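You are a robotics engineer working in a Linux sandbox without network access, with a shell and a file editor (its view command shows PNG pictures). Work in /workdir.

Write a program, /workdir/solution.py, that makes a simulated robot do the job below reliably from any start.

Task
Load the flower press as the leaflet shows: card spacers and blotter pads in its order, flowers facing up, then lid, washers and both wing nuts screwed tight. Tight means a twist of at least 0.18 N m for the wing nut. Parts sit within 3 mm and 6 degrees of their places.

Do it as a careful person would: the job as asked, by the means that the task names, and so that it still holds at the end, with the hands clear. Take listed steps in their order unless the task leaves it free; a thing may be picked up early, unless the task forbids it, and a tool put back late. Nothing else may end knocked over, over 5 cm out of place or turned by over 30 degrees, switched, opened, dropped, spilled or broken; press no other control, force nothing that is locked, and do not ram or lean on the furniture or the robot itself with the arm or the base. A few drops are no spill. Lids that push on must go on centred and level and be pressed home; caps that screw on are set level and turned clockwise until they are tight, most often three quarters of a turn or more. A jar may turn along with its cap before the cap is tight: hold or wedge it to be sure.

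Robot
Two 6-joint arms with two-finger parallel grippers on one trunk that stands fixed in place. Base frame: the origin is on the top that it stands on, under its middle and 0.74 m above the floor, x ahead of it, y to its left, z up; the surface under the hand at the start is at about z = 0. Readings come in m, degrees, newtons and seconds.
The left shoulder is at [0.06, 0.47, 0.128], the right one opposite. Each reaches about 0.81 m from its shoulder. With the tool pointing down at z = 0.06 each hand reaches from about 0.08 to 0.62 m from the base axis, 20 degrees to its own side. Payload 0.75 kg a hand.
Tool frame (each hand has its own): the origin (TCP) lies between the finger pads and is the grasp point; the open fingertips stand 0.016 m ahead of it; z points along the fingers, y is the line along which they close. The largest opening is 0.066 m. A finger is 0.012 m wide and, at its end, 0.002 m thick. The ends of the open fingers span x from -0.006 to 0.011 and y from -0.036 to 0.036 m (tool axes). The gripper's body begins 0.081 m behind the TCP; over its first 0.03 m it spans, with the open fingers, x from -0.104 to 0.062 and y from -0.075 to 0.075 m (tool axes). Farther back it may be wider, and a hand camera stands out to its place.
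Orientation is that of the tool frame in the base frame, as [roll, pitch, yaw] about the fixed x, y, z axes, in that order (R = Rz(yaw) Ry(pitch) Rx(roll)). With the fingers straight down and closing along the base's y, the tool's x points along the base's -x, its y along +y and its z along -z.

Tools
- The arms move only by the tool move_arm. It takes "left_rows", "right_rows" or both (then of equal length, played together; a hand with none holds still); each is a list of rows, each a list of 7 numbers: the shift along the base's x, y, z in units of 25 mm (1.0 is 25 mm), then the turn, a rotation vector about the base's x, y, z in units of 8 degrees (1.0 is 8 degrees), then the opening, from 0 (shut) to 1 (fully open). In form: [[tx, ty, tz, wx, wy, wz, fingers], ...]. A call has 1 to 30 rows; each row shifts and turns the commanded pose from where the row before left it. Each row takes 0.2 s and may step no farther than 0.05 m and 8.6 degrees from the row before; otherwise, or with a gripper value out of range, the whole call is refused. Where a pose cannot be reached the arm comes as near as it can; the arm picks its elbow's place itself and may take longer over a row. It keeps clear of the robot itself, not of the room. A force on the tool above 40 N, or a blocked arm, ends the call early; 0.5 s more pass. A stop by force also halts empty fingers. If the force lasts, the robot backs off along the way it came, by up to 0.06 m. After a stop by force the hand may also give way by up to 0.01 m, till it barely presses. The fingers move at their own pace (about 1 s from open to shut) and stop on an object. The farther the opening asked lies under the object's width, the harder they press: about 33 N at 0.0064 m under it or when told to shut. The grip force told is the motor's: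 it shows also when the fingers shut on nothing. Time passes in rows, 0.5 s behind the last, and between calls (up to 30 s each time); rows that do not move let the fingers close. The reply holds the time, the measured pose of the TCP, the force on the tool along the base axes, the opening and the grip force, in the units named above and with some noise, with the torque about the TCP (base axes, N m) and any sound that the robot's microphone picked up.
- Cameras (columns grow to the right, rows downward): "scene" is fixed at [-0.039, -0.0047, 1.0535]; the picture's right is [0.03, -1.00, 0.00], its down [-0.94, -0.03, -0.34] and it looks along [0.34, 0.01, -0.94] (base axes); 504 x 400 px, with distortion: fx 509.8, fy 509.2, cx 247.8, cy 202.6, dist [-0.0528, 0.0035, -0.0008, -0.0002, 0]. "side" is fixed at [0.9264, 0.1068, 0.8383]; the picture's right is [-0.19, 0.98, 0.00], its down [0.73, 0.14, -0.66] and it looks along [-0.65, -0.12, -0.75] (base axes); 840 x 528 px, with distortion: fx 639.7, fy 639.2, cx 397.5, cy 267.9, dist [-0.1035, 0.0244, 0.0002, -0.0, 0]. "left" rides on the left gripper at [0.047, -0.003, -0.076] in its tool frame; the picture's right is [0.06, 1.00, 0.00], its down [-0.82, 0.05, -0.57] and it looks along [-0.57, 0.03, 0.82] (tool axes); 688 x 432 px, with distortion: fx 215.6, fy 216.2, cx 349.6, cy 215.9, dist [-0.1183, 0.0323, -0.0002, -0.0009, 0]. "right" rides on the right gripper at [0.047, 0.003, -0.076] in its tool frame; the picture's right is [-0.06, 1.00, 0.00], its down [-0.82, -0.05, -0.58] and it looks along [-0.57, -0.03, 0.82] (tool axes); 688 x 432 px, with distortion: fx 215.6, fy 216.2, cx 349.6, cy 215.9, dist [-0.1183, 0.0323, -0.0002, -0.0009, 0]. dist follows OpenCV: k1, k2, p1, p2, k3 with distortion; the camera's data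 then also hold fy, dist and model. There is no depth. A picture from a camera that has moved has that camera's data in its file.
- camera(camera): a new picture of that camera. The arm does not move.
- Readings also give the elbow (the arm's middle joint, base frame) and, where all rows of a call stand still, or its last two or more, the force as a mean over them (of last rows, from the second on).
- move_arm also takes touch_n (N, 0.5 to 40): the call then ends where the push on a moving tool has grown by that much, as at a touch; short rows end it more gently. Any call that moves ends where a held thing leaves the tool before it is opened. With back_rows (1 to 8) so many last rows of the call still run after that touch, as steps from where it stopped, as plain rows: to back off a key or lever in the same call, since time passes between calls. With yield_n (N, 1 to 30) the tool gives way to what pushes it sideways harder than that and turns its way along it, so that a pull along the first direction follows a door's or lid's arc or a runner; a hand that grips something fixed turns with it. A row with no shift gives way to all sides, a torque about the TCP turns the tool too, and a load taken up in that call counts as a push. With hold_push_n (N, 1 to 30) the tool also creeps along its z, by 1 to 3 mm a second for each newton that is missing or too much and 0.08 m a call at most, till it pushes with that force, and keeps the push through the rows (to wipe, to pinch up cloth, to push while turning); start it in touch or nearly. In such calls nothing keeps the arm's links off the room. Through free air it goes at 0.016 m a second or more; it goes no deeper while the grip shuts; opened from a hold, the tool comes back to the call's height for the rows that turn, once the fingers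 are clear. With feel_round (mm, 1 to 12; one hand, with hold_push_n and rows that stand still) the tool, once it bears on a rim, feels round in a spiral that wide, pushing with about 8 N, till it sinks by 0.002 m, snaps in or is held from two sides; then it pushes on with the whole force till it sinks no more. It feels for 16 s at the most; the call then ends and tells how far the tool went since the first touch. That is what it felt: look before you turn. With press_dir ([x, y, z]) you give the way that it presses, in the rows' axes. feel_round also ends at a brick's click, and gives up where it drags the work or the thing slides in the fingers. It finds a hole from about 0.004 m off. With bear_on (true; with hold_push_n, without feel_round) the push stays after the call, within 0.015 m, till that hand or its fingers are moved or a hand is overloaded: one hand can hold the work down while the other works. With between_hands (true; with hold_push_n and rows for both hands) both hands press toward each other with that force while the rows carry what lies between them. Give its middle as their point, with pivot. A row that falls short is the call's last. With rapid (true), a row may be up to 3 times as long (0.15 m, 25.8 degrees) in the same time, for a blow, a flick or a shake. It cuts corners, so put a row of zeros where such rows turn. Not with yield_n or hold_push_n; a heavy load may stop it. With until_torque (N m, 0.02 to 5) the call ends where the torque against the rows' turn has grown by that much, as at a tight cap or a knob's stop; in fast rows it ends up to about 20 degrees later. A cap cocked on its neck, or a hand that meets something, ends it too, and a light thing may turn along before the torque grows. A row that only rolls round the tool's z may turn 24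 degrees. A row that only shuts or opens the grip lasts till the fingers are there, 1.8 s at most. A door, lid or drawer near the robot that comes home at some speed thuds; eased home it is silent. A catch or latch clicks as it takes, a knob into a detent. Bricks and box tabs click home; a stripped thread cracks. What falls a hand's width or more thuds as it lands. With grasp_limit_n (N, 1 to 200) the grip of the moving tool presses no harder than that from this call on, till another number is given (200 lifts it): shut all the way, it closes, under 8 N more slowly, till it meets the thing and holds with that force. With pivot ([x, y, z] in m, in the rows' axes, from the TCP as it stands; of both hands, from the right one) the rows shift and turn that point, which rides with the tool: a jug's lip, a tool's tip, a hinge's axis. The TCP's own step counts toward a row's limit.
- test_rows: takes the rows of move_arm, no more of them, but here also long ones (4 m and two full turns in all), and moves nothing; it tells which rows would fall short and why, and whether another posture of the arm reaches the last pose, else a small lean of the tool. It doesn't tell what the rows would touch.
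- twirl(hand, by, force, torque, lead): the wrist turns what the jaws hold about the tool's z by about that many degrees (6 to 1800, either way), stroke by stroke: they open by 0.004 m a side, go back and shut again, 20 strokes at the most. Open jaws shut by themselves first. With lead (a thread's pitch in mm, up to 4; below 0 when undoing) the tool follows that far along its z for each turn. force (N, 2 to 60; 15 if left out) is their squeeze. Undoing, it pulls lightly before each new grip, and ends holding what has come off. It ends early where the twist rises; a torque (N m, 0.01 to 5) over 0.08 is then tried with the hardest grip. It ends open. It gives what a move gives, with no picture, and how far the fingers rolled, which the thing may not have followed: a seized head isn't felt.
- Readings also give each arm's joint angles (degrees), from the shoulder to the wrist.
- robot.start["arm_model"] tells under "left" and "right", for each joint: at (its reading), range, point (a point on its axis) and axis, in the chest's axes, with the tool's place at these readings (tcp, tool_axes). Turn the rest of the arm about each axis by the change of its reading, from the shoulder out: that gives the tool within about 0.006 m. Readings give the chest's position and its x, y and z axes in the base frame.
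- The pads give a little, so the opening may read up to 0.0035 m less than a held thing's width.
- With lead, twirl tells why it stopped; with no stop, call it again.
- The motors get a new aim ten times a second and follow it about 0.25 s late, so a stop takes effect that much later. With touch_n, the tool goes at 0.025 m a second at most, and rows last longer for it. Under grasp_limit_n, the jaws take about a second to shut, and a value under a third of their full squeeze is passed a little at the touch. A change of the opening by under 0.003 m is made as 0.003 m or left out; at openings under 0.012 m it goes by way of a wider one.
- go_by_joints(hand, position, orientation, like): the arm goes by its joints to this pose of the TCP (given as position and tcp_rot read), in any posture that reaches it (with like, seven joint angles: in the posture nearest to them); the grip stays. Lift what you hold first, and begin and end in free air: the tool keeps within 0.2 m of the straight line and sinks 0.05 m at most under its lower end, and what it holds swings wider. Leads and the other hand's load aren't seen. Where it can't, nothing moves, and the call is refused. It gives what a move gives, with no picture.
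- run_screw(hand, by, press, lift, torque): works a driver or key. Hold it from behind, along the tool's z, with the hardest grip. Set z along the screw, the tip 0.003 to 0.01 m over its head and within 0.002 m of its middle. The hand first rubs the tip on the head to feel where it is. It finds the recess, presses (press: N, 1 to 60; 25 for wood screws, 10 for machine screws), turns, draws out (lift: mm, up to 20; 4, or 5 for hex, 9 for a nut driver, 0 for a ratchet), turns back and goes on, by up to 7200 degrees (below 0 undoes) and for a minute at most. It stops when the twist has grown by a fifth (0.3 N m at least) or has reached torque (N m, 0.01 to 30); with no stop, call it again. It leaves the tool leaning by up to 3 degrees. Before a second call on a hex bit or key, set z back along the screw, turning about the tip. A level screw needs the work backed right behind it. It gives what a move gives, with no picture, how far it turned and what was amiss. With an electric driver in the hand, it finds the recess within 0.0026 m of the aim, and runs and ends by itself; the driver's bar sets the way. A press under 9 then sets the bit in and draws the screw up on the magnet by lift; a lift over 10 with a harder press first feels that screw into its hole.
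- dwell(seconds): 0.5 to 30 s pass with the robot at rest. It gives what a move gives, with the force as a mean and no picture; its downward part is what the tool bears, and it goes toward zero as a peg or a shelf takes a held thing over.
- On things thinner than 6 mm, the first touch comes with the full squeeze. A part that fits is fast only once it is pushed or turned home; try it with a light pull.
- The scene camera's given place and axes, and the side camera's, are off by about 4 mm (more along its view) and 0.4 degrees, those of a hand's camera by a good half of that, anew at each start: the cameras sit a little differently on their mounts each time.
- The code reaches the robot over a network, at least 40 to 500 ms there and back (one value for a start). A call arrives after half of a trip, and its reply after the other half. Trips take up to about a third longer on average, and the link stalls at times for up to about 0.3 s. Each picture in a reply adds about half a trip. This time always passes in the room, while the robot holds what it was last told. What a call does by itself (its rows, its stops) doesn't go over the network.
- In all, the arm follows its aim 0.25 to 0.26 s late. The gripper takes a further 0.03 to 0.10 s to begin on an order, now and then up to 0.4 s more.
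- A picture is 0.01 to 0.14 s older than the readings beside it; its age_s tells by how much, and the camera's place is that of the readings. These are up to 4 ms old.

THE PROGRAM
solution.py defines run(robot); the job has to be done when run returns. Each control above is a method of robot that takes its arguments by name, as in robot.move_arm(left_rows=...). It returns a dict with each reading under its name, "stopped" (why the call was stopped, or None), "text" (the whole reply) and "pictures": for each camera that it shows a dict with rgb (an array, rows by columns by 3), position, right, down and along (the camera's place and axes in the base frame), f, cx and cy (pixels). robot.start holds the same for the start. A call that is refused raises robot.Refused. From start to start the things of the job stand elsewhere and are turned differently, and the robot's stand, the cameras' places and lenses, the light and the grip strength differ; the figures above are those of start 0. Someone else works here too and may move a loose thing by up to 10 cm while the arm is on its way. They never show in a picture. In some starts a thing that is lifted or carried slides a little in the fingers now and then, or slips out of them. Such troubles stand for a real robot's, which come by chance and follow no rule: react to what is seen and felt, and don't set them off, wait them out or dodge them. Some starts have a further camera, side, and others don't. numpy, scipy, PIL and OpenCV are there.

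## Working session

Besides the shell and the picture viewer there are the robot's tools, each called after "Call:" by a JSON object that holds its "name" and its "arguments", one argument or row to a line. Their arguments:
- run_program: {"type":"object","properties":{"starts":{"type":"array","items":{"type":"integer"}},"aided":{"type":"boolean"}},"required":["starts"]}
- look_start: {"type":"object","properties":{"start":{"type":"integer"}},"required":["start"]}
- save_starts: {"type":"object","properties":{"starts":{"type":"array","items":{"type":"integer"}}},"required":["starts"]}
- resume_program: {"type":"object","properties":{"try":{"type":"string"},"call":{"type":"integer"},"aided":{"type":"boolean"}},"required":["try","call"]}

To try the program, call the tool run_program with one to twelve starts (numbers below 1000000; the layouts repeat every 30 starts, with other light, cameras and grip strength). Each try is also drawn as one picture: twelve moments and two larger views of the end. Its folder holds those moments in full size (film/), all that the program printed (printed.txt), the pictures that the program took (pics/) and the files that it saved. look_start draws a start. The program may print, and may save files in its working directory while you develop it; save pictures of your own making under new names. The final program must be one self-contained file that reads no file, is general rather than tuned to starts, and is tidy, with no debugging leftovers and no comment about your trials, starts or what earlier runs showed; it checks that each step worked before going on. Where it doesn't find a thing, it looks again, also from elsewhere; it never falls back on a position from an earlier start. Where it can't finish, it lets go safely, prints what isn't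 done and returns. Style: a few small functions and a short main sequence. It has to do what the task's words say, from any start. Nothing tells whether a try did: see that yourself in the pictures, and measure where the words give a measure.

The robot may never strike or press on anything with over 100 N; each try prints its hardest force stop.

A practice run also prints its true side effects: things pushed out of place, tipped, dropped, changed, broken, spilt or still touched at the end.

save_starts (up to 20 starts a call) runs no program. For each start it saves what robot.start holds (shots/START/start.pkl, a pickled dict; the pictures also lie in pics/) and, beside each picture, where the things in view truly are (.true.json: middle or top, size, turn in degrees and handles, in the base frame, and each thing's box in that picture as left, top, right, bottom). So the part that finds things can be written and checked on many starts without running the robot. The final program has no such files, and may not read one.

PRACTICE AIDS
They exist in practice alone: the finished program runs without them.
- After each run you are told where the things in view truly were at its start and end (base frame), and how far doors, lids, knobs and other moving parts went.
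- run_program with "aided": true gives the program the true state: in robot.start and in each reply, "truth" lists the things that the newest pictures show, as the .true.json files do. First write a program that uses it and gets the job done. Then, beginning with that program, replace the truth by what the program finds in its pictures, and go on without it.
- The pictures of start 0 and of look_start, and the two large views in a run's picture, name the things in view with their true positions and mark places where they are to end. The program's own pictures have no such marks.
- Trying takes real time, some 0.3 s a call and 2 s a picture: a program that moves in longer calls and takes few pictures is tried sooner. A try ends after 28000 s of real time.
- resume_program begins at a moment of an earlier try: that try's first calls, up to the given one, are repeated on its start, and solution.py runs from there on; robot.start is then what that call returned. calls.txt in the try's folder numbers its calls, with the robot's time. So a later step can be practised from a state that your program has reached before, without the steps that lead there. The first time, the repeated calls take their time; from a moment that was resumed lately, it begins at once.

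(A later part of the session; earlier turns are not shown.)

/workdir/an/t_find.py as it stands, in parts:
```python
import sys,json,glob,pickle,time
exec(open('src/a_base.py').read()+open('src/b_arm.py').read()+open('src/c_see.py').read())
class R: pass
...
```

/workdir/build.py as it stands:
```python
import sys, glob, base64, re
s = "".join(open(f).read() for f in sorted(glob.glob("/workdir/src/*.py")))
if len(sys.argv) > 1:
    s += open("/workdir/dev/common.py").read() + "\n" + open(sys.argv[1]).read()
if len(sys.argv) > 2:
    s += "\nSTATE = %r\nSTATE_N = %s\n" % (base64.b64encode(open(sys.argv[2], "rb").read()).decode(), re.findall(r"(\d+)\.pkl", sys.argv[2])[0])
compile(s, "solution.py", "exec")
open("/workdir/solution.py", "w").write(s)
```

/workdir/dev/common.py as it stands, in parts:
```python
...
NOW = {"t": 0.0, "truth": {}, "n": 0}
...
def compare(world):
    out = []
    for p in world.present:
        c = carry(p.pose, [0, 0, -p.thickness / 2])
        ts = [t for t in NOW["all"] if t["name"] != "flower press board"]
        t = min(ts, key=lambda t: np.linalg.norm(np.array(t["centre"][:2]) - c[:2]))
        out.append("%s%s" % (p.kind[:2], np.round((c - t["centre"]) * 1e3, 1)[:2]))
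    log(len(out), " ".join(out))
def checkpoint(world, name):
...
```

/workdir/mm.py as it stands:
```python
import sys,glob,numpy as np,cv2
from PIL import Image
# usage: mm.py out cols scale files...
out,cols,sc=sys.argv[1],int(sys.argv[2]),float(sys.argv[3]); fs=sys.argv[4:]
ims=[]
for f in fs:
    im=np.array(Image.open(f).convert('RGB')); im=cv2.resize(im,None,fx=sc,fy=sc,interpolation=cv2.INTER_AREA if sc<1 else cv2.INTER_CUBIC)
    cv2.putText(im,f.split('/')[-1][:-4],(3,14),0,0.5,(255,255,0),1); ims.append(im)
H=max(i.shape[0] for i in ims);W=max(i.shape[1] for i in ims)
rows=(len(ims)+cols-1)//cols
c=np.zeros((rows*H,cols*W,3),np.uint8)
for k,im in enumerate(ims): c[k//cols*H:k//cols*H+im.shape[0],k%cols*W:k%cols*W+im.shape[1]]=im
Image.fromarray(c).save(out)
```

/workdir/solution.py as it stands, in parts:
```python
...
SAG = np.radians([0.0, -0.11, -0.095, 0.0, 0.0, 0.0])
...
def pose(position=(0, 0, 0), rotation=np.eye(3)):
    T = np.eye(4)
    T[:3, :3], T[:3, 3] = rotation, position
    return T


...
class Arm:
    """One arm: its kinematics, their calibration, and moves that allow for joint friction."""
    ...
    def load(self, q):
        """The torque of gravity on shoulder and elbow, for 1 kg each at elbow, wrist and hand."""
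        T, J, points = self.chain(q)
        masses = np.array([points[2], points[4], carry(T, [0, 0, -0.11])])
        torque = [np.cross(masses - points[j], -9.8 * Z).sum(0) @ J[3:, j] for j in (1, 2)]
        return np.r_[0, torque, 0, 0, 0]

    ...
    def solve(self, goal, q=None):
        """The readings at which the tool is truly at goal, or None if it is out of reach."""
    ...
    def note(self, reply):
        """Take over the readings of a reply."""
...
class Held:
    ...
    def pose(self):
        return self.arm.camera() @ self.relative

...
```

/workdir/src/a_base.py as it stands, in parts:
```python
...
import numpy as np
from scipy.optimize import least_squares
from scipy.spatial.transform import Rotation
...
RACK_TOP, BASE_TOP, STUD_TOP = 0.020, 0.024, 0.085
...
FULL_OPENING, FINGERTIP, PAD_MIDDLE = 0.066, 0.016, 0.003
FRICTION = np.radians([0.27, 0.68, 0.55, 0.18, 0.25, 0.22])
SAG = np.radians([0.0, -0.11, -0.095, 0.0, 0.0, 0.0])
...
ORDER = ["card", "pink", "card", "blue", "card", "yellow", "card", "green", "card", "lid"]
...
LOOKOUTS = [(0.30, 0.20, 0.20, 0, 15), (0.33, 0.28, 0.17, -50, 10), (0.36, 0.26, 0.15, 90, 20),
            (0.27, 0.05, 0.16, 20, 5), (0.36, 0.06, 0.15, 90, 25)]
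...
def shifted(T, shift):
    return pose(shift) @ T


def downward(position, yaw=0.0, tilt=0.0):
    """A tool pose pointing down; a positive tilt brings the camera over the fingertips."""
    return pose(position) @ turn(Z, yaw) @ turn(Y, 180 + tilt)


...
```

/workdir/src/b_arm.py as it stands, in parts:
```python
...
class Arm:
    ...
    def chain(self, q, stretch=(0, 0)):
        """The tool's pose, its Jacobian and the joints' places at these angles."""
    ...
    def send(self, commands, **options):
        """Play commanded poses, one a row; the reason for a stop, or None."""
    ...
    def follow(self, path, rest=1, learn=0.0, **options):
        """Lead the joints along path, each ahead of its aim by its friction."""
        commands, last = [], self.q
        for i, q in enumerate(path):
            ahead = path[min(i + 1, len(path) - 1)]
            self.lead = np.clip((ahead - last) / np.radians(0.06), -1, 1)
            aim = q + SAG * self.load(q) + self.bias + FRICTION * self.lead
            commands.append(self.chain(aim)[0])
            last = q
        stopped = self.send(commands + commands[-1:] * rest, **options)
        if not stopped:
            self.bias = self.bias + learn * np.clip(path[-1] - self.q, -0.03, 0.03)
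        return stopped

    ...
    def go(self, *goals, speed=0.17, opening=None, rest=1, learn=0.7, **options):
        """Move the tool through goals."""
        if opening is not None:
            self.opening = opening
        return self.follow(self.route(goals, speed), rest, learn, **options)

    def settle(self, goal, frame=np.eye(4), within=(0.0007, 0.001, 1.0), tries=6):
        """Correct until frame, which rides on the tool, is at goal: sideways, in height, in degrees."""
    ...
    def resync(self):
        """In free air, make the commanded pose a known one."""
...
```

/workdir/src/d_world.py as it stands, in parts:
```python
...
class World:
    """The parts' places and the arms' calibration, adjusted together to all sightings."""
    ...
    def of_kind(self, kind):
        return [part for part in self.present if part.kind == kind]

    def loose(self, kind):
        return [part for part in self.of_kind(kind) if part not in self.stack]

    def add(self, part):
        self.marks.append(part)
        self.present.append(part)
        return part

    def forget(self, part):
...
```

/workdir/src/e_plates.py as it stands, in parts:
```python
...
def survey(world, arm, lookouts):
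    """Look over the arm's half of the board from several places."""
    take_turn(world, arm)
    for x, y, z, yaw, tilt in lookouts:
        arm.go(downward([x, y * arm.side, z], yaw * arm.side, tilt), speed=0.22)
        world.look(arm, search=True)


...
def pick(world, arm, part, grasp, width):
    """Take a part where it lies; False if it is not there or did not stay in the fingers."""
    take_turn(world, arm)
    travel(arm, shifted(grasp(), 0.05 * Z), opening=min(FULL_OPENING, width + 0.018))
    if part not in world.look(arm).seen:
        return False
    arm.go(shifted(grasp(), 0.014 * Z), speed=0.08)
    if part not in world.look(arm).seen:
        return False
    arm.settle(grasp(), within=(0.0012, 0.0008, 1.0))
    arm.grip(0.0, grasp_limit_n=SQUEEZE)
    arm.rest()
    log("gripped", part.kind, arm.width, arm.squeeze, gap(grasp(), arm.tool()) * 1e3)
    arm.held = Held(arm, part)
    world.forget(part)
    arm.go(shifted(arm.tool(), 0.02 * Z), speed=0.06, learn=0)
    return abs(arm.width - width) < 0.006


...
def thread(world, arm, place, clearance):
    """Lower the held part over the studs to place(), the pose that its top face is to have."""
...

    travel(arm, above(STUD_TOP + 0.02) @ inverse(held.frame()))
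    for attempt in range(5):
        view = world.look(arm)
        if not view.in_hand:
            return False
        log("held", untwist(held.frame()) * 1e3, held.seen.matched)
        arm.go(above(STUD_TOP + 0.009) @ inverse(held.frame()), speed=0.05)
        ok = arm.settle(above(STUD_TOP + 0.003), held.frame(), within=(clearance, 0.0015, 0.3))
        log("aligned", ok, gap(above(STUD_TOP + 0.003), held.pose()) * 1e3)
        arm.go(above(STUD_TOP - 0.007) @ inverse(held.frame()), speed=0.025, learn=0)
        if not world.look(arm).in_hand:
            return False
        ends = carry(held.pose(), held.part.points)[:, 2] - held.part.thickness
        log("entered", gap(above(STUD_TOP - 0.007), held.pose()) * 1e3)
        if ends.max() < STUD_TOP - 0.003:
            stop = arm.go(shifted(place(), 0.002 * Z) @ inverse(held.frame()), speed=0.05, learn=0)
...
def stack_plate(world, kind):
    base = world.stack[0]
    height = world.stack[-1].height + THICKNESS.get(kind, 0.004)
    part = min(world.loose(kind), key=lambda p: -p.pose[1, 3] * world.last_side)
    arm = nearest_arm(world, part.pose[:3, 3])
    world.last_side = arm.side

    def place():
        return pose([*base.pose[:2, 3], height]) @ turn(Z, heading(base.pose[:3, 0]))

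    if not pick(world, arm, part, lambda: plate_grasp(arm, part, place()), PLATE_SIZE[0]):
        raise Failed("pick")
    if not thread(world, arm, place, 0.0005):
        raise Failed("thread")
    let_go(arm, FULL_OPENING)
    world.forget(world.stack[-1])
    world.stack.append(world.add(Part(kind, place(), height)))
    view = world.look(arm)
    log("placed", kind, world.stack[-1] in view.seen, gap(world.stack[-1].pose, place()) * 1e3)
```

Call:
{"name": "run_program", "arguments": {
  "starts": [0],
  "aided": true
}}

```text
start 0: the program ran to its end; ended at 103 s after 69 calls; force stops 0; side effects: none; picture: runs/007_start0/film.png
truly, at the start (base frame, m): card spacer middle [0.342, 0.285, 0.022], turned -90.0 degrees; blotter pad middle [0.419, -0.295, 0.022], turned -90.0 degrees; card spacer middle [0.265, -0.295, 0.022], turned -90.0 degrees; blotter pad middle [0.265, 0.285, 0.022], turned -90.0 degrees; card spacer middle [0.496, 0.285, 0.022], turned -90.0 degrees; blotter pad middle [0.42, -0.005, 0.022], turned -90.0 degrees; card spacer middle [0.342, -0.295, 0.022], turned -90.0 degrees; blotter pad middle [0.419, 0.285, 0.022], turned -90.0 degrees; card spacer middle [0.496, -0.295, 0.022], turned -90.0 degrees; press lid middle [0.498, -0.005, 0.025], turned -90.0 degrees; nylon washer middle [0.41, 0.142, 0.022], turned -90.0 degrees; nylon washer middle [0.41, -0.152, 0.022], turned -90.0 degrees; wing nut middle [0.205, 0.136, 0.006], turned 159.0 degrees; wing nut middle [0.212, 0.001, 0.005], turned -90.0 degrees; press base middle [0.33, -0.005, 0.049], turned -90.0 degrees; flower press board middle [0.38, -0.005, 0.01], turned -90.0 degrees
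truly, at the end (base frame, m): card spacer middle [0.342, 0.285, 0.022], turned -90.0 degrees; blotter pad middle [0.419, -0.295, 0.022], turned -90.0 degrees; card spacer middle [0.265, -0.295, 0.022], turned -90.0 degrees; blotter pad middle [0.265, 0.285, 0.022], turned -90.0 degrees; card spacer middle [0.496, 0.285, 0.022], turned -90.0 degrees; blotter pad middle [0.42, -0.005, 0.022], turned -90.0 degrees; card spacer middle [0.342, -0.295, 0.022], turned -90.0 degrees; blotter pad middle [0.419, 0.285, 0.022], turned -90.0 degrees; card spacer middle [0.33, -0.004, 0.028], turned -90.0 degrees; press lid middle [0.498, -0.005, 0.025], turned -90.0 degrees; nylon washer middle [0.41, 0.142, 0.022], turned -90.0 degrees; nylon washer middle [0.41, -0.152, 0.022], turned -90.0 degrees; wing nut middle [0.205, 0.136, 0.006], turned 159.0 degrees; wing nut middle [0.212, 0.001, 0.005], turned -90.0 degrees; press base middle [0.329, -0.005, 0.049], turned -90.0 degrees; flower press board middle [0.38, -0.005, 0.01], turned -90.0 degrees
09 -106.77    0.7     0.08    1.36    0.28    2.08   -0.33   -3.85   -1.89    0.      0.     -0.14    2.15   -2.9    -0.     -0.22    0.13]
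[23 39] look right wa:1.00/1 ca:0.79/6 ca:1.00/0 li:1.00/7 ba:1.00/6 missed [] 0.5s
[26 43] look right ye:0.98/2 wa:1.00/0 ca:0.99/0 ca:1.00/2 wa:0.90/4 li:1.00/1 ca:0.94/5 missed [] 0.6s
[30 52] look right wa:1.00/5 ca:0.99/3 ca:1.00/1 ca:1.00/2 missed [] 0.4s
[33 57] look right wa:1.00/2 wa:1.00/1 ca:1.00/1 gr:1.00/3 li:1.00/32 ba:0.94/31 ca:1.00/1 ye:1.00/0 missed [] 0.4s
[36 62] look right pi:1.00/1 ba:1.00/1 wa:1.00/0 ca:0.97/2 ca:0.79/32 li:1.00/1 ca:1.00/1 ye:1.00/0 missed [] 0.7s
[36 62] 12 bl[-2.6  1.3] wa[-2.6  1.2] ca[-2.5  1.2] gr[-2.8  1. ] li[-2.4  0.7] ba[-2.5  1.2] wa[-2.6  0.5] ca[-2.5  0. ] ye[-2.4  0.8] ca[-2.9  0.3] pi[-2.7  0.2] ca[-9.6  0.3]
[36 62] [  0.18   6.03  -6.1   -8.23  27.46 -63.52  -0.28   0.03  -1.18  -0.63  -0.96   0.32   0.94   0.15   0.01   0.65   0.47   1.46   3.24   0.32   0.16   0.04]
[39 67] look right ca:0.99/1 ca:1.00/2 pi:1.00/0 missed [] 0.1s
[42 70] look right ca:0.99/1 ca:1.00/1 pi:1.00/1 missed [] 0.1s
[50 79] gripped card 0.0475 9.3 [ 0.17  0.39 -1.25  1.34  0.03  7.74]
[54 85] look right li:1.00/0 wa:1.00/0 ye:1.00/0 ca:0.92/0 pi:1.00/0 ca:0.71/8 missed [] 0.3s
[54 85] held [  -4.04    0.14    9.32 2034.9  2026.78  372.91] 0.9643
[61 93] aligned False [-0.55  0.38  0.73  1.4   2.61  2.84]
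[64 95] look right li:1.00/0 wa:1.00/0 ye:1.00/0 ca:1.00/0 pi:1.00/0 ca:0.67/1 missed [] 0.4s
[64 95] entered [ 1.   -1.07 -0.73 -3.06 -1.09  2.55]
[65 98] down None [-0.34 -1.12 -3.84 -8.78 -1.23  4.05] [ 0.9 -0.1  3.4]
Traceback (most recent call last):
  File "solution.py", line 953, in run
    main(robot)
    ~~~~^^^^^^^
  File "solution.py", line 970, in main
    stack_plate(world, kind)
    ~~~~~~~~~~~^^^^^^^^^^^^^
  File "solution.py", line 868, in stack_plate
    view = world.look(arm)
  File "solution.py", line 943, in look
    view = _look(self, arm, search, **k)
  File "solution.py", line 710, in look
    self.track(view)
    ~~~~~~~~~~^^^^^^
  File "solution.py", line 664, in track
    doubt = np.sqrt(np.diag(self.doubt(view, part)))
                            ~~~~~~~~~~^^^^^^^^^^^^
  File "solution.py", line 642, in doubt
    return A @ self.covariance @ A.T + (B * self.JITTER ** 2) @ B.T
           ~~^~~~~~~~~~~~~~~~~
ValueError: matmul: Input operand 1 has a mismatch in its core dimension 0, with gufunc signature (n?,k),(k,m?)->(n?,m?) (size 122 is different from 128)
```

```bash
cd /workdir; head -c 1500 runs/007_start0/printed.txt; ls runs/007_start0/pics | tr '\n' ' '; wc solution.py; cd runs/007_start0/pics; python3 /workdir/mm.py /workdir/v/a.png 2 0.8 $(ls *_right.png | tail -6 | head -6)
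```

```text
[6 8] look left bl:1.00/0 wa:1.00/0 missed [] 0.3s
[9 12] look left bl:1.00/2 wa:1.00/0 ca:1.00/3 missed [] 0.5s
[13 22] look left wa:1.00/3 ca:1.00/2 bl:1.00/1 missed [] 0.4s
[16 26] look left wa:1.00/1 bl:0.88/3 missed [] 0.3s
[19 32] look left bl:1.00/5 gr:1.00/0 li:0.62/1 ba:1.00/1 wa:1.00/1 ca:0.98/0 missed [] 0.4s
[19 32] 6 bl[-0.7  3.8] wa[0.6 4.9] ca[-0.7  4.4] gr[-0.9  5.1] li[ 1.4 -1.6] ba[1.8 4.2]
[19 32] [   0.26   -3.75    2.73  -32.66    6.09 -106.77    0.7     0.08    1.36    0.28    2.08   -0.33   -3.85   -1.89    0.      0.     -0.14    2.15   -2.9    -0.     -0.22    0.13]
[23 39] look right wa:1.00/1 ca:0.79/6 ca:1.00/0 li:1.00/7 ba:1.00/6 missed [] 0.5s
[26 43] look right ye:0.98/2 wa:1.00/0 ca:0.99/0 ca:1.00/2 wa:0.90/4 li:1.00/1 ca:0.94/5 missed [] 0.6s
[30 52] look right wa:1.00/5 ca:0.99/3 ca:1.00/1 ca:1.00/2 missed [] 0.4s
[33 57] look right wa:1.00/2 wa:1.00/1 ca:1.00/1 gr:1.00/3 li:1.00/32 ba:0.94/31 ca:1.00/1 ye:1.00/0 missed [] 0.4s
[36 62] look right pi:1.00/1 ba:1.00/1 wa:1.00/0 ca:0.97/2 ca:0.79/32 li:1.00/1 ca:1.00/1 ye:1.00/0 missed [] 0.7s
[36 62] 12 bl[-2.6  1.3] wa[-2.6  1.2] ca[-2.5  1.2] gr[-2.8  1. ] li[-2.4  0.7] ba[-2.5  1.2] wa[-2.6  0.5] ca[-2.5  0. ] ye[-2.4  0.8] ca[-2.9  0.3] pi[-2.7  0.2] ca[-9.6  0.3]
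[36 62] [  0.18   6.03  -6.1   -8.23  27.46 -63.52  -0.28   0.03  -1.18  -0.63  -0.96   0.32   0.94   0.15   0.01   0.65   0.47   1.46   3.24   0.32   0.16   0.04]
[39 67] look right ca:0.99/1 ca:1.00/2 pi:1.00/0 missed [] 0.1s
[4000_left.json 000_left.png 000_right.json 000_right.png 000_scene.json 000_scene.png 000_side.json 000_side.png 007_left.json 007_left.png 011_left.json 011_left.png 016_left.json 016_left.png 020_left.json 020_left.png 024_left.json 024_left.png 029_right.json 029_right.png 033_right.json 033_right.png 038_right.json 038_right.png 042_right.json 042_right.png 046_right.json 046_right.png 050_right.json 050_right.png 053_right.json 053_right.png 068_right.json 068_right.png 080_right.json 080_right.png 086_right.json 086_right.png   971  5380 45370 solution.py
```

View /workdir/v/a.png

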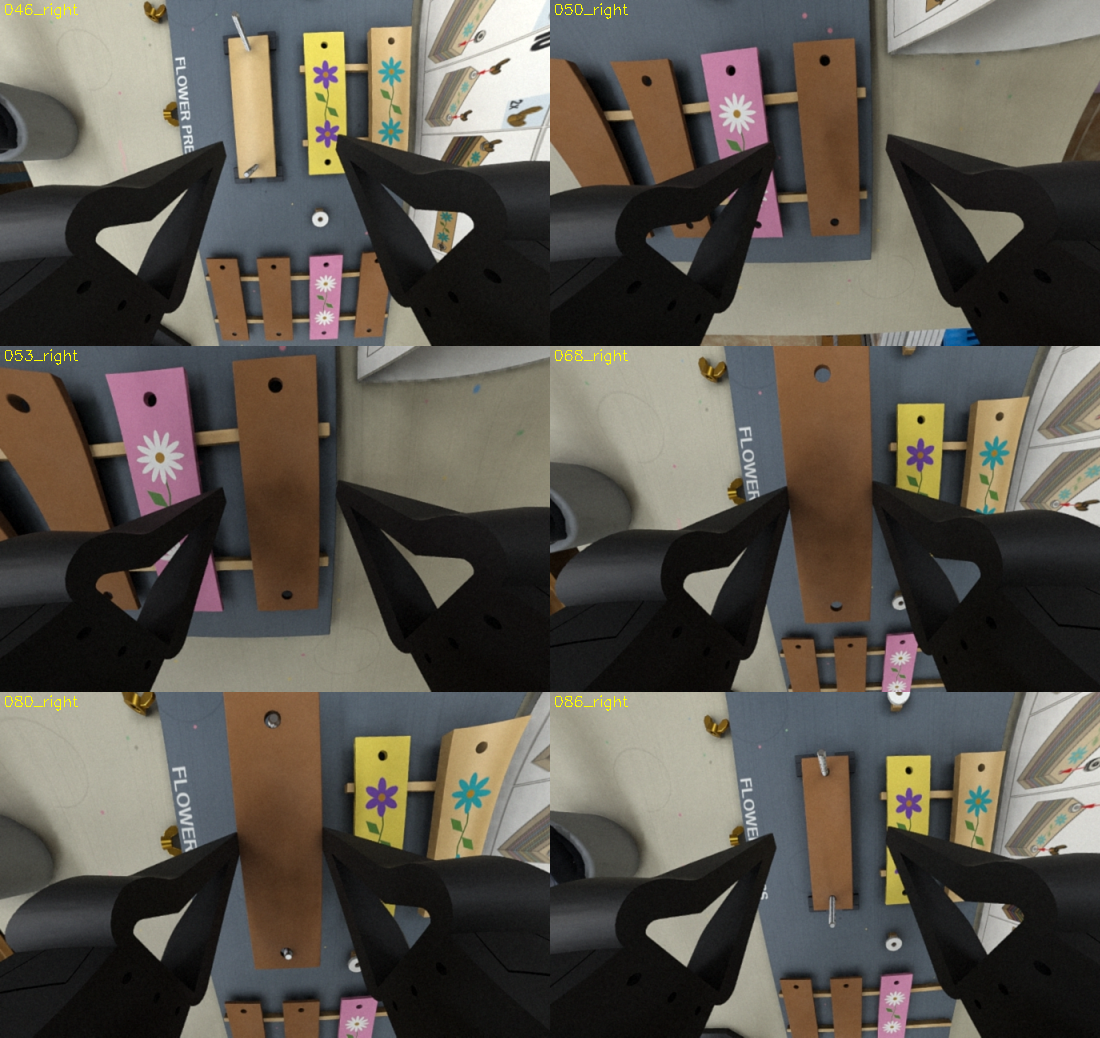

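```bash
cd /workdir; cat > an/joints.py <<'E'
import pickle,sys
exec(open('solution.py').read())
calls,views,start=pickle.load(open(sys.argv[1]+'/calls.pkl','rb'))
class R: pass
r=R(); d=pickle.load(open('shots/0/start.pkl','rb')); r.start=dict(start,pictures=d['pictures'])
arms={n:Arm(r,n) for n in('left','right')}; cmd={n:arms[n].command for n in arms}; qc={n:arms[n].q for n in arms}
for i,(name,k,rep) in enumerate(calls):
    for n,a in arms.items():
        if name=='go_by_joints' and k['hand']==n: cmd[n]=pose(k['position'],Rotation.from_euler('xyz',k['orientation'],degrees=True).as_matrix())
        if name=='move_arm' and n+'_rows' in k:
            for row in k[n+'_rows']:
                cmd[n]=pose(cmd[n][:3,3]+np.array(row[:3])*.025,Rotation.from_rotvec(np.array(row[3:6])*8,degrees=True).as_matrix()@cmd[n][:3,:3])
        if 'time' in rep and n==sys.argv[2]:
            q0=a.q; a.note(rep); c=a.solve(cmd[n],a.q)
            if c is None: continue
            if int(sys.argv[3])<=i<=int(sys.argv[4]):
                print(i+1,name[:5],len(k.get(n+'_rows',[])),'t%.1f'%rep['time'],'dcmd',np.degrees(c-qc[n]),'dq',np.degrees(a.q-q0),'cmd-q',np.degrees(c-a.q-SAG*a.load(a.q)),'F',a.force)
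            qc[n]=c
E
python3 an/joints.py runs/007_start0 right 36 70
```

```text
37 move_ 11 t65.7 dcmd [-33.29   5.08   6.32   2.65   4.08 -36.09] dq [-33.84   3.46   6.73   2.69   3.66 -35.63] cmd-q [ 0.14  0.66  0.8   0.42 -0.25 -0.7 ] F [0.7 0.1 0.8]
38 dwell 0 t66.8 dcmd [-0. -0.  0. -0. -0. -0.] dq [ 0.    0.    0.05  0.   -0.04 -0.01] cmd-q [ 0.14  0.66  0.75  0.41 -0.21 -0.69] F [0.  1.4 0.5]
40 move_ 5 t68.5 dcmd [ 0.09  2.93  2.88  1.22 -5.25 -2.54] dq [ 0.1   2.84  3.19  1.5  -5.55 -2.78] cmd-q [ 0.12  0.76  0.42  0.14  0.09 -0.46] F [ 0.6 -0.6  1.4]
41 dwell 0 t69.6 dcmd [ 0. -0.  0. -0. -0. -0.] dq [ 0.02  0.01  0.02 -0.04 -0.    0.01] cmd-q [ 0.11  0.75  0.39  0.17  0.09 -0.47] F [0.  0.1 1.1]
43 move_ 4 t71.1 dcmd [-0.03  1.4   0.44  0.31 -1.69 -0.86] dq [-0.02  1.35  0.55  0.12 -1.44 -0.9 ] cmd-q [ 0.1   0.81  0.27  0.36 -0.15 -0.43] F [ 0.7 -0.4  1.7]
44 move_ 2 t72.1 dcmd [ 0.17  0.06 -1.07  0.17 -0.07  0.49] dq [ 0.02  0.23 -0.46  0.53 -0.3  -0.01] cmd-q [ 0.24  0.64 -0.34  0.    0.08  0.06] F [-1.4  0.6  0.8]
45 move_ 2 t73.1 dcmd [-0.07 -1.44  1.28 -0.56  0.61  0.05] dq [-0.02 -0.36  0.79 -0.56  0.66 -0.02] cmd-q [ 0.2  -0.45  0.15  0.    0.03  0.13] F [ 2.2  1.  -0.7]
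46 move_ 2 t74.0 dcmd [ 0.13  1.49 -1.39  0.5  -0.79  0.06] dq [ 0.04  0.08 -0.47  0.4  -0.9   0.02] cmd-q [ 0.29  0.98 -0.76  0.1   0.13  0.18] F [-2.8  0.1  0.3]
47 move_ 2 t75.0 dcmd [-0.19  0.09  0.44 -0.46  0.75  0.05] dq [ 0.01  0.35 -0.08 -0.29  1.03 -0.  ] cmd-q [ 0.09  0.71 -0.24 -0.07 -0.14  0.24] F [-2.8  0.2 -0.6]
48 move_ 2 t76.0 dcmd [-0.04 -1.48  0.7   0.43 -0.87  0.06] dq [-0.01 -0.08  0.01  0.01 -0.49  0.1 ] cmd-q [ 0.05 -0.69  0.45  0.35 -0.51  0.19] F [ 1.9  0.  -0.1]
49 move_ 2 t78.3 dcmd [-0.  0. -0. -0.  0.  0.] dq [ 0.01 -0.37  0.22 -0.05 -0.4   0.48] cmd-q [ 0.04 -0.33  0.23  0.4  -0.11 -0.29] F [1.3 1.1 0.9]
50 dwell 0 t79.4 dcmd [ 0.  0.  0.  0. -0. -0.] dq [-0.01 -0.   -0.04  0.03  0.25  0.04] cmd-q [ 0.05 -0.32  0.27  0.37 -0.36 -0.33] F [-0.1  0.  -1.2]
51 move_ 4 t80.8 dcmd [ 0.06 -2.11 -2.27 -1.17  3.26  1.94] dq [ 0.01 -1.61 -2.19 -1.09  3.57  1.78] cmd-q [ 0.1  -0.83  0.21  0.3  -0.67 -0.17] F [ 0.3  0.2 -1.1]
52 move_ 15 t84.4 dcmd [ 42.36   3.37 -15.4   -9.9    0.73  48.34] dq [ 42.9    1.52 -14.8  -10.08  -0.27  48.52] cmd-q [-0.44  1.11 -0.33  0.48  0.34 -0.35] F [0.3 0.1 1.1]
53 dwell 0 t85.4 dcmd [ 0. -0.  0.  0. -0. -0.] dq [-0.   -0.02  0.09  0.01 -0.04 -0.01] cmd-q [-0.43  1.13 -0.42  0.46  0.37 -0.34] F [-0.7  0.   0.5]
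55 move_ 3 t87.0 dcmd [-0.55  0.5   1.35  0.32 -1.98 -0.78] dq [-0.57  0.63  0.79  0.31 -1.33 -0.69] cmd-q [-0.42  1.    0.14  0.48 -0.28 -0.43] F [0.1 0.5 0.1]
56 move_ 2 t88.0 dcmd [ 0.62  0.31  0.84  0.17 -1.22 -0.33] dq [ 0.02  0.43  0.79  0.3  -1.43 -0.39] cmd-q [ 0.18  0.88  0.18  0.35 -0.07 -0.37] F [-0.6  0.2  0.6]
57 move_ 2 t88.9 dcmd [ 0.05 -1.43  0.07 -0.43  0.56  0.33] dq [ 0.   -0.03  0.15  0.06  0.34 -0.02] cmd-q [ 0.23 -0.53  0.1  -0.14  0.16 -0.01] F [ 2.   3.1 -0.1]
58 move_ 2 t89.9 dcmd [ 0.05 -0.06 -0.91 -0.11 -0.64  0.12] dq [ 0.09 -0.09 -0.4  -0.38 -0.83  0.11] cmd-q [ 0.18 -0.49 -0.4   0.13  0.34  0.01] F [2.1 2.2 0. ]
59 move_ 2 t90.9 dcmd [-0.31  0.7   1.11  0.48  0.85 -0.42] dq [-0.02 -0.04  0.86  0.82  1.02 -0.71] cmd-q [-0.11  0.24 -0.16 -0.21  0.17  0.3 ] F [-1.   1.1  0.8]
60 move_ 2 t91.8 dcmd [ 0.11  0.47 -1.39 -0.73 -0.76  0.81] dq [ 0.01  0.03 -0.8  -0.85 -0.41  0.85] cmd-q [-0.01  0.69 -0.75 -0.09 -0.18  0.26] F [-2.3 -2.2 -0.3]
61 move_ 2 t92.8 dcmd [-0.04 -0.29  1.28  0.5   0.15 -0.56] dq [ 0.01  0.02  0.43  0.   -0.2   0.01] cmd-q [-0.06  0.38  0.1   0.4   0.17 -0.31] F [0.7 1.6 0.1]
62 move_ 4 t94.2 dcmd [-0.04  1.08  0.98  0.37 -1.63 -0.55] dq [-0.01  0.57  0.93  0.81 -1.37 -0.58] cmd-q [-0.09  0.9   0.15 -0.03 -0.08 -0.28] F [0.5 0.7 0.5]
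63 dwell 0 t95.2 dcmd [-0. -0.  0.  0. -0. -0.] dq [ 0.   -0.    0.06  0.   -0.04 -0.  ] cmd-q [-0.09  0.9   0.09 -0.04 -0.05 -0.28] F [-0.5  0.5  0.7]
65 move_ 9 t98.1 dcmd [-0.15  3.78  4.38  1.64 -7.71 -2.58] dq [-0.22  3.63  4.31  1.82 -7.93 -2.75] cmd-q [-0.02  1.06  0.13 -0.22  0.18 -0.1 ] F [ 0.9 -0.1  3.4]
66 move_ 2 t99.3 dcmd [-0. -0.  0.  0. -0. -0.] dq [-0.19  0.1   0.11 -0.   -0.23 -0.4 ] cmd-q [ 0.17  0.96  0.02 -0.22  0.4   0.3 ] F [-0.9  0.2  0.5]
67 move_ 8 t101.5 dcmd [-0.17 -7.05 -9.7  -2.24 13.97  4.1 ] dq [ 0.06 -5.31 -9.51 -2.42 14.48  4.25] cmd-q [-0.06 -0.8  -0.12 -0.04 -0.1   0.15] F [ 1.3 -0.7 -1.8]
68 dwell 0 t102.5 dcmd [-0.  0. -0. -0.  0.  0.] dq [-0.   -0.03 -0.03  0.    0.01  0.  ] cmd-q [-0.06 -0.78 -0.09 -0.05 -0.11  0.15] F [-0.6 -0.5 -0.7]
```

```bash
cd /workdir; cat exp_fr.py | tail -42; cat an/fr2.py | head -30
```

```text
def down(yaw,tilt=0): return (Rot.from_euler('xyz',[180,0,180+yaw],degrees=True)*Rot.from_euler('y',tilt,degrees=True)).as_matrix()
def run(robot):
    r=robot.start; LOG=[]; h='right'; K=Kin(r,h)
    np.set_printoptions(precision=2,suppress=True,linewidth=200,floatmode='fixed',sign=' ')
    T=TT([0.31,-0.06,0.16],down(-90,20))
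    r=robot.go_by_joints(hand=h,position=list(T[:3,3]),orientation=list(Rot.from_matrix(T[:3,:3]).as_euler('xyz',degrees=True)))
    qc=K.ik(T,qr(r,h)); q0=qc.copy(); st={'T':T}
    def rep(tag,r):
        q=K.ik(rd(r,h),qr(r,h)); LOG.append((tag,qc.copy(),q,r['time'],r[h+'_force'],r[h+'_torque']))
        print(tag,'c',np.degrees(qc-q0),'q',np.degrees(q-q0),'lag',np.degrees(qc-q))
    rep('gbj',r)
    def go(qs,hold=0):
        rows=[]
        for q in qs:
            T=K.fk(q); rows.append(list((T[:3,3]-st['T'][:3,3])/0.025)+list(Rot.from_matrix(T[:3,:3]@st['T'][:3,:3].T).as_rotvec(degrees=True)/8)+[1.0]); st['T']=T
        return robot.move_arm(right_rows=rows+[[0]*6+[1]]*hold)
    s=np.radians([1,1,-1,1,1,1])
    for n,d in((10,0.2),(18,-0.2)):
        for i in range(n):
            qc=qc+d*s; rep('ramp',go([qc]))
        for i in range(2): rep('dwel',robot.dwell(seconds=2))
    for d in(4,1,0.5,-2,-0.5,-4,2,0.3,0.3,0.1,0.1,0.1,0.1):
        qs=[qc+d*s*k/3 for k in(1,2,3)]; qc=qs[-1]; rep('step',go(qs))
        if abs(d)>1: rep('dwel',robot.dwell(seconds=1))
    pickle.dump(LOG,open('log.pkl','wb'))
import sys; sys.path.insert(0,'an')
from kin import *
np.set_printoptions(precision=2,suppress=True,linewidth=200,floatmode='fixed',sign=' ')
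s=pickle.load(open('shots/1/start.pkl','rb')); K=Kin(s,'right')
L=pickle.load(open('runs/006_start1/log.pkl','rb'))
print(np.degrees(L[0][1])); print(K.fk(L[0][1],True)[1][:3]*17.45)
for tag,qc,q,t,F,M in L[::1]:
    A=K.fk(qc);B=K.fk(q)
    print(tag,t,(B-A)[:3,3]*1e3,Rot.from_matrix(B[:3,:3]@A[:3,:3].T).as_rotvec(degrees=True),F)
```

```bash
cd /workdir; python3 - <<'E'
s=open('src/d_world.py').read()
s=s.replace('''        self.present.append(part)
        return part''','''        self.present.append(part)
        self.covariance = block_diag(self.covariance, np.diag(np.r_[[0.0015] * 3, [0.01] * 3] ** 2))
        return part''')
open('src/d_world.py','w').write(s)
s=open('src/a_base.py').read()
s=s.replace("from scipy.optimize","from scipy.linalg import block_diag\nfrom scipy.optimize")
open('src/a_base.py','w').write(s)
E
cat > dev/t2.py <<'E'
def main(robot):
    world = World(robot); arm = world.arms[1]; arm.resync()
    rng = np.random.default_rng(NOW["n"] + int(robot.start["left_position"][0]*1e4))
    T0 = downward([0.33, -0.075, 0.16], -90 if int(robot.start["left_position"][0]*1e4) % 2 else 0, 0 )
    print(T0)
    arm.go(T0); arm.go(T0); arm.go(T0)
    q0 = arm.solve(T0); J = arm.chain(q0)[1]; print(np.degrees(q0), J[:3] * 17.45)
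    def play(qs, rest=0):
        arm.send([arm.chain(q + SAG * arm.load(q))[0] for q in qs + qs[-1:] * rest])
    up = arm.solve(shifted(T0, 0.008 * Z), q0) - q0
    sgn = np.sign(up)
    res = {}
    for name in ("plain", "slow", "alljoints", "dither", "dither2", "ditherdown"):
        E = []
        for i in range(9):
            q = arm.solve(shifted(T0, rng.uniform(-.002, .002, 3)), q0)
            if name == "plain":
                play([q + up] * 2 + [q + up * f for f in (.66, .33, 0)])
            elif name == "slow":
                play([q + up] * 2 + [q + up * f for f in (.75, .55, .38, .24, .13, .06, .02, 0)])
            elif name == "alljoints":
                d = sgn * np.maximum(np.abs(up), 4 * FRICTION)
                play([q + d] * 2 + [q + d * f for f in (.75, .55, .38, .24, .13, .06, .02, 0)])
            elif name == "dither":
                play([q + sgn * FRICTION * a * (-1) ** k for k, a in enumerate((3, 2.6, 2.2, 1.9, 1.6, 1.3, 1, .7, .4, 0))])
            elif name == "dither2":
                play([q + sgn * FRICTION * a for a in (3, 3, -2.2, -2.2, 1.6, 1.6, -1.2, -1.2, .8, .8, 0)])
            elif name == "ditherdown":
                play([q + up * (1 - k / 9) + sgn * FRICTION * a * (-1) ** k for k, a in enumerate((2.5, 2.5, 2.2, 2.2, 2, 2, 1.7, 1.5, 1, 0))])
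            E.append(arm.q - q)
        E = np.array(E); C = E @ J.T
        print(name, "joint mean", np.degrees(E.mean(0)), "std", np.degrees(E.std(0)), "mm mean", C.mean(0)[:3] * 1e3, "std", C.std(0)[:3] * 1e3)
E
python3 build.py dev/t2.py
```

```text
(no output)
```

Call:
{"name": "run_program", "arguments": {
  "starts": [0,1]
}}

```text
start 0: the program ran to its end; ended at 141 s after 58 calls; force stops 0; side effects: none; picture: runs/008_start0/film.png
truly, at the start (base frame, m): card spacer middle [0.342, 0.285, 0.022], turned -90.0 degrees; blotter pad middle [0.419, -0.295, 0.022], turned -90.0 degrees; card spacer middle [0.265, -0.295, 0.022], turned -90.0 degrees; blotter pad middle [0.265, 0.285, 0.022], turned -90.0 degrees; card spacer middle [0.496, 0.285, 0.022], turned -90.0 degrees; blotter pad middle [0.42, -0.005, 0.022], turned -90.0 degrees; card spacer middle [0.342, -0.295, 0.022], turned -90.0 degrees; blotter pad middle [0.419, 0.285, 0.022], turned -90.0 degrees; card spacer middle [0.496, -0.295, 0.022], turned -90.0 degrees; press lid middle [0.498, -0.005, 0.025], turned -90.0 degrees; nylon washer middle [0.41, 0.142, 0.022], turned -90.0 degrees; nylon washer middle [0.41, -0.152, 0.022], turned -90.0 degrees; wing nut middle [0.205, 0.136, 0.006], turned 159.0 degrees; wing nut middle [0.212, 0.001, 0.005], turned -90.0 degrees; press base middle [0.33, -0.005, 0.049], turned -90.0 degrees; flower press board middle [0.38, -0.005, 0.01], turned -90.0 degrees
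truly, at the end (base frame, m): card spacer middle [0.342, 0.285, 0.022], turned -90.0 degrees; blotter pad middle [0.419, -0.295, 0.022], turned -90.0 degrees; card spacer middle [0.265, -0.295, 0.022], turned -90.0 degrees; blotter pad middle [0.265, 0.285, 0.022], turned -90.0 degrees; card spacer middle [0.496, 0.285, 0.022], turned -90.0 degrees; blotter pad middle [0.42, -0.005, 0.022], turned -90.0 degrees; card spacer middle [0.342, -0.295, 0.022], turned -90.0 degrees; blotter pad middle [0.419, 0.285, 0.022], turned -90.0 degrees; card spacer middle [0.496, -0.295, 0.022], turned -90.0 degrees; press lid middle [0.498, -0.005, 0.025], turned -90.0 degrees; nylon washer middle [0.41, 0.142, 0.022], turned -90.0 degrees; nylon washer middle [0.41, -0.152, 0.022], turned -90.0 degrees; wing nut middle [0.205, 0.136, 0.006], turned 159.0 degrees; wing nut middle [0.212, 0.001, 0.005], turned -90.0 degrees; press base middle [0.33, -0.005, 0.049], turned -90.0 degrees; flower press board middle [0.38, -0.005, 0.01], turned -90.0 degrees
[[-0.    1.    0.    0.33]
 [ 1.    0.   -0.   -0.07]
 [-0.    0.   -1.    0.16]
 [ 0.    0.    0.    1.  ]]
[ 55.66  24.55  68.58   0.02  86.83 145.61] [[-6.89  0.32 -2.13 -2.87 -1.97 -0.  ]
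 [ 4.71  0.46 -3.11  1.96 -2.88  0.  ]
 [ 0.   -8.35 -5.23  0.   -0.    0.  ]]
plain joint mean [-0.01  0.01 -0.44 -0.04  0.05 -0.02] std [0.12 0.22 0.18 0.02 0.09 0.11] mm mean [1.06 1.12 2.19] std [0.92 0.53 2.13]
slow joint mean [-0.04 -0.28 -0.05 -0.01 -0.1  -0.04] std [0.16 0.2  0.22 0.02 0.11 0.16] mm mean [0.52 0.11 2.6 ] std [1.03 1.05 2.07]
alljoints joint mean [-0.17 -1.28  0.49 -0.08 -0.37  0.29] std [0.09 0.19 0.27 0.05 0.26 0.09] mm mean [ 0.72 -2.03  8.16] std [0.71 0.67 0.69]
dither joint mean [ 0.14 -0.66  0.99 -0.05 -0.38 -0.04] std [0.13 0.34 0.3  0.1  0.16 0.09] mm mean [-2.38 -1.74  0.32] std [1.17 1.28 2.24]
dither2 joint mean [-0.01 -0.56  0.95 -0.03 -0.57 -0.06] std [0.15 0.33 0.38 0.06 0.27 0.19] mm mean [-0.9  -1.7  -0.34] std [1.27 1.04 1.26]
ditherdown joint mean [ 0.05 -0.56  0.7   0.   -0.58 -0.02] std [0.11 0.27 0.3  0.06 0.19 0.07] mm mean [-0.86 -0.54  1.04] std [0.76 0.95 1.98]

start 1: the program ran to its end; ended at 152 s after 58 calls; force stops 0; side effects: none; picture: runs/008_start1/film.png
truly, at the start (base frame, m): card spacer middle [0.342, 0.235, 0.022], turned -90.0 degrees; blotter pad middle [0.419, -0.345, 0.022], turned -90.0 degrees; card spacer middle [0.265, -0.345, 0.022], turned -90.0 degrees; blotter pad middle [0.265, 0.235, 0.022], turned -90.0 degrees; card spacer middle [0.496, 0.235, 0.022], turned -90.0 degrees; blotter pad middle [0.42, -0.055, 0.022], turned -90.0 degrees; card spacer middle [0.342, -0.345, 0.022], turned -90.0 degrees; blotter pad middle [0.419, 0.235, 0.022], turned -90.0 degrees; card spacer middle [0.496, -0.345, 0.022], turned -90.0 degrees; press lid middle [0.498, -0.055, 0.025], turned -90.0 degrees; nylon washer middle [0.41, 0.092, 0.022], turned -90.0 degrees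; nylon washer middle [0.41, -0.202, 0.022], turned -90.0 degrees; wing nut middle [0.196, -0.129, 0.006], turned -163.0 degrees; wing nut middle [0.244, -0.075, 0.017], turned 98.0 degrees; press base middle [0.33, -0.055, 0.049], turned -90.0 degrees; flower press board middle [0.38, -0.055, 0.01], turned -90.0 degrees
truly, at the end (base frame, m): card spacer middle [0.342, 0.235, 0.022], turned -90.0 degrees; blotter pad middle [0.419, -0.345, 0.022], turned -90.0 degrees; card spacer middle [0.265, -0.345, 0.022], turned -90.0 degrees; blotter pad middle [0.265, 0.235, 0.022], turned -90.0 degrees; card spacer middle [0.496, 0.235, 0.022], turned -90.0 degrees; blotter pad middle [0.42, -0.055, 0.022], turned -90.0 degrees; card spacer middle [0.342, -0.345, 0.022], turned -90.0 degrees; blotter pad middle [0.419, 0.235, 0.022], turned -90.0 degrees; card spacer middle [0.496, -0.345, 0.022], turned -90.0 degrees; press lid middle [0.498, -0.055, 0.025], turned -90.0 degrees; nylon washer middle [0.41, 0.092, 0.022], turned -90.0 degrees; nylon washer middle [0.41, -0.202, 0.022], turned -90.0 degrees; wing nut middle [0.196, -0.129, 0.006], turned -163.0 degrees; wing nut middle [0.244, -0.075, 0.017], turned 98.0 degrees; press base middle [0.33, -0.055, 0.049], turned -90.0 degrees; flower press board middle [0.38, -0.055, 0.01], turned -90.0 degrees
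[[-1.    0.    0.    0.33]
 [ 0.    1.    0.   -0.07]
 [-0.    0.   -1.    0.16]
 [ 0.    0.    0.    1.  ]]
[55.66 24.56 68.56  0.04 86.9  55.6 ] [[-6.89  0.32 -2.13 -2.87 -1.97 -0.  ]
 [ 4.71  0.46 -3.11  1.96 -2.88 -0.  ]
 [ 0.   -8.35 -5.23  0.    0.    0.  ]]
plain joint mean [ 0.02 -0.15 -0.22  0.07 -0.07  0.01] std [0.15 0.12 0.31 0.02 0.18 0.15] mm mean [0.25 1.05 2.41] std [1.06 0.92 1.03]
slow joint mean [ 0.03 -0.29 -0.13  0.08 -0.15  0.06] std [0.14 0.19 0.3  0.01 0.15 0.13] mm mean [0.03 1.02 3.12] std [1.12 0.76 2.59]
alljoints joint mean [-0.15 -1.1   0.25  0.03 -0.29  0.25] std [0.05 0.15 0.14 0.11 0.14 0.06] mm mean [ 0.66 -1.13  7.89] std [0.42 0.34 0.98]
dither joint mean [ 0.03 -0.25  0.57 -0.   -0.28 -0.11] std [0.15 0.21 0.27 0.1  0.16 0.12] mm mean [-0.95 -0.93 -0.88] std [1.02 1.19 1.5 ]
dither2 joint mean [ 0.04 -0.39  0.52 -0.04 -0.36  0.01] std [0.14 0.35 0.28 0.06 0.21 0.11] mm mean [-0.67 -0.69  0.51] std [1.14 1.25 2.45]
ditherdown joint mean [ 0.01 -0.48  0.56 -0.02 -0.36  0.  ] std [0.09 0.28 0.36 0.06 0.27 0.08] mm mean [-0.69 -0.93  1.06] std [0.98 0.98 2.18]
```

```bash
cd /workdir; cat > dev/t2.py <<'E'
def main(robot):
    world = World(robot); arm = world.arms[1]; arm.resync()
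    rng = np.random.default_rng(int(robot.start["left_position"][0]*1e4))
    T0 = downward([0.33, -0.075, 0.12], 0, 0 )
    arm.go(shifted(T0,.03*Z)); arm.go(T0); arm.go(T0)
    q0 = arm.solve(T0); J = arm.chain(q0)[1]
    def play(qs, rest=0):
        arm.send([arm.chain(q + SAG * arm.load(q))[0] for q in qs + qs[-1:] * rest])
    W = np.array([0, 0, 0, 1, 1, 1.0]); D = np.radians(1)
    centre = np.radians([0, -0.4, 0.5, 0, -0.35, 0])
    for name in ("quick", "quick2", "slow", "slow2"):
        E = []; B = []; L = []
        for i in range(10):
            q = arm.q + W * rng.uniform(-.4, .4, 6) * D; before = arm.q
            q[3:] += (q0[3:] - arm.q[3:]) * 0.5
            c = q + centre
            if name == "quick": play([c + W * D * 1.0] * 3 + [c])
            elif name == "quick2": play([c + W * D * 2.0] * 3 + [c + W * D, c])
            elif name == "slow": play([c + W * D * a for a in (1.2, 1.2, .9, .6, .35, .15, 0)])
            elif name == "slow2": play([c + W * D * a for a in (-1.2, -1.2, -.9, -.6, -.35, -.15, 0)])
            E.append(arm.q - q)
            if i % 2:
                b = arm.q; j2 = np.eye(6)[1]; c = arm.q + centre
                play([c + j2 * D * a for a in (0.5, 0.9, 1.2, 1.5)])
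                L.append(np.r_[np.degrees(arm.q - b), (arm.chain(arm.q)[0] - arm.chain(b)[0])[:3, 3] * 1e3])
                play([c + j2 * D * a for a in (-.5, -.8)]); arm.go(T0)
        E = np.array(E); C = E @ J.T
        print(name, "joint mean", np.degrees(E.mean(0)), "std", np.degrees(E.std(0)), "mm std", C.std(0)[:3] * 1e3)
        print("   descent", np.mean(L, 0), np.std(L, 0))
E
python3 build.py dev/t2.py
```

```text
(no output)
```

Call:
{"name": "run_program", "arguments": {
  "starts": [2]
}}

```text
start 2: the program ran to its end; ended at 167 s after 104 calls; force stops 0; side effects: none; picture: runs/009_start2/film.png
truly, at the start (base frame, m): card spacer middle [0.342, 0.235, 0.022], turned -90.0 degrees; blotter pad middle [0.419, -0.345, 0.022], turned -90.0 degrees; card spacer middle [0.265, -0.345, 0.022], turned -90.0 degrees; blotter pad middle [0.265, 0.235, 0.022], turned -90.0 degrees; card spacer middle [0.496, 0.235, 0.022], turned -90.0 degrees; blotter pad middle [0.42, -0.055, 0.022], turned -90.0 degrees; card spacer middle [0.342, -0.345, 0.022], turned -90.0 degrees; blotter pad middle [0.419, 0.235, 0.022], turned -90.0 degrees; card spacer middle [0.496, -0.345, 0.022], turned -90.0 degrees; press lid middle [0.498, -0.055, 0.025], turned -90.0 degrees; nylon washer middle [0.41, 0.092, 0.022], turned -90.0 degrees; nylon washer middle [0.41, -0.202, 0.022], turned -90.0 degrees; wing nut middle [0.285, -0.086, 0.017], turned 96.0 degrees; wing nut middle [0.206, -0.405, 0.006], turned -121.0 degrees; press base middle [0.33, -0.055, 0.049], turned -90.0 degrees; flower press board middle [0.38, -0.055, 0.01], turned -90.0 degrees
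truly, at the end (base frame, m): card spacer middle [0.342, 0.235, 0.022], turned -90.0 degrees; blotter pad middle [0.419, -0.345, 0.022], turned -90.0 degrees; card spacer middle [0.265, -0.345, 0.022], turned -90.0 degrees; blotter pad middle [0.265, 0.235, 0.022], turned -90.0 degrees; card spacer middle [0.496, 0.235, 0.022], turned -90.0 degrees; blotter pad middle [0.42, -0.055, 0.022], turned -90.0 degrees; card spacer middle [0.342, -0.345, 0.022], turned -90.0 degrees; blotter pad middle [0.419, 0.235, 0.022], turned -90.0 degrees; card spacer middle [0.496, -0.345, 0.022], turned -90.0 degrees; press lid middle [0.498, -0.055, 0.025], turned -90.0 degrees; nylon washer middle [0.41, 0.092, 0.022], turned -90.0 degrees; nylon washer middle [0.41, -0.202, 0.022], turned -90.0 degrees; wing nut middle [0.285, -0.086, 0.017], turned 96.0 degrees; wing nut middle [0.206, -0.405, 0.006], turned -121.0 degrees; press base middle [0.33, -0.055, 0.049], turned -90.0 degrees; flower press board middle [0.38, -0.055, 0.01], turned -90.0 degrees
quick joint mean [ 0.   -0.02  0.24  0.17 -0.2   0.15] std [0.02 0.02 0.17 0.14 0.2  0.17] mm std [0.38 0.48 0.84]
   descent [-0.01  0.23  0.34  0.05 -0.49 -0.02  0.03  0.19 -3.63] [0.02 0.13 0.13 0.03 0.21 0.03 0.27 0.38 0.92]
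quick2 joint mean [ 0.01 -0.02  0.08  0.15  0.04  0.19] std [0.02 0.03 0.13 0.09 0.18 0.13] mm std [0.58 0.63 0.56]
   descent [-0.02  0.2   0.18 -0.08 -0.38 -0.01  0.63  0.15 -2.65] [0.02 0.15 0.15 0.08 0.15 0.02 0.23 0.33 1.17]
slow joint mean [ 0.   -0.02  0.18  0.08 -0.09  0.29] std [0.02 0.04 0.11 0.15 0.13 0.13] mm std [0.38 0.66 0.72]
   descent [-0.02  0.27  0.32 -0.11 -0.41 -0.01  0.41 -0.33 -3.85] [0.01 0.22 0.14 0.06 0.25 0.02 0.51 0.43 1.34]
slow2 joint mean [ 0.01 -0.02  0.07 -0.4  -0.21 -0.27] std [0.02 0.03 0.11 0.12 0.18 0.18] mm std [0.49 0.49 0.57]
   descent [-0.    0.47  0.02 -0.23 -0.24  0.    1.02  0.1  -4.03] [0.03 0.14 0.06 0.05 0.07 0.02 0.18 0.38 0.92]
```

```bash
cd /workdir; python3 - <<'E'
s=open('src/a_base.py').read()
s=s.replace("FRICTION = np.radians([0.27, 0.68, 0.55, 0.18, 0.25, 0.22])","FRICTION = np.radians([0.20, 0.65, 0.30, 0.10, 0.10, 0.20])")
open('src/a_base.py','w').write(s)
s=open('src/b_arm.py').read()
s=s.replace('''            self.lead = np.clip((ahead - last) / np.radians(0.06), -1, 1)
''','''            self.lead = np.clip(self.lead + (ahead - last) / np.radians(0.07), -1, 1)
''')
open('src/b_arm.py','w').write(s)
s=open('src/e_plates.py').read()
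s=s.replace('''    if not thread(world, arm, place, 0.0005):''','''    if not thread(world, arm, place, 0.0007):''')
s=s.replace("within=(clearance, 0.0015, 0.3))","within=(clearance, 0.0018, 0.5), tries=8)")
s=s.replace("arm.settle(grasp(), within=(0.0012, 0.0008, 1.0))","arm.settle(grasp(), within=(0.0015, 0.001, 1.0))")
open('src/e_plates.py','w').write(s)
E
cat > dev/t1.py <<'E'
def main(robot):
    world = World(robot)
    for arm in world.arms:
        arm.resync()
    for arm in world.arms:
        survey(world, arm, LOOKOUTS)
    compare(world)
    world.stack = world.of_kind("base"); world.stack[0].height = BASE_TOP
    world.last_side = -1
    checkpoint(world, "survey")
    global VERBOSE
    VERBOSE = False
    for kind in ORDER:
        if not world.loose(kind):
            for arm in world.arms: survey(world, arm, [(0.42, 0.24, 0.16, 90, 25)])
            compare(world)
        stack_plate(world, kind)
        checkpoint(world, kind)
E
python3 build.py dev/t1.py
```

```text
(no output)
```

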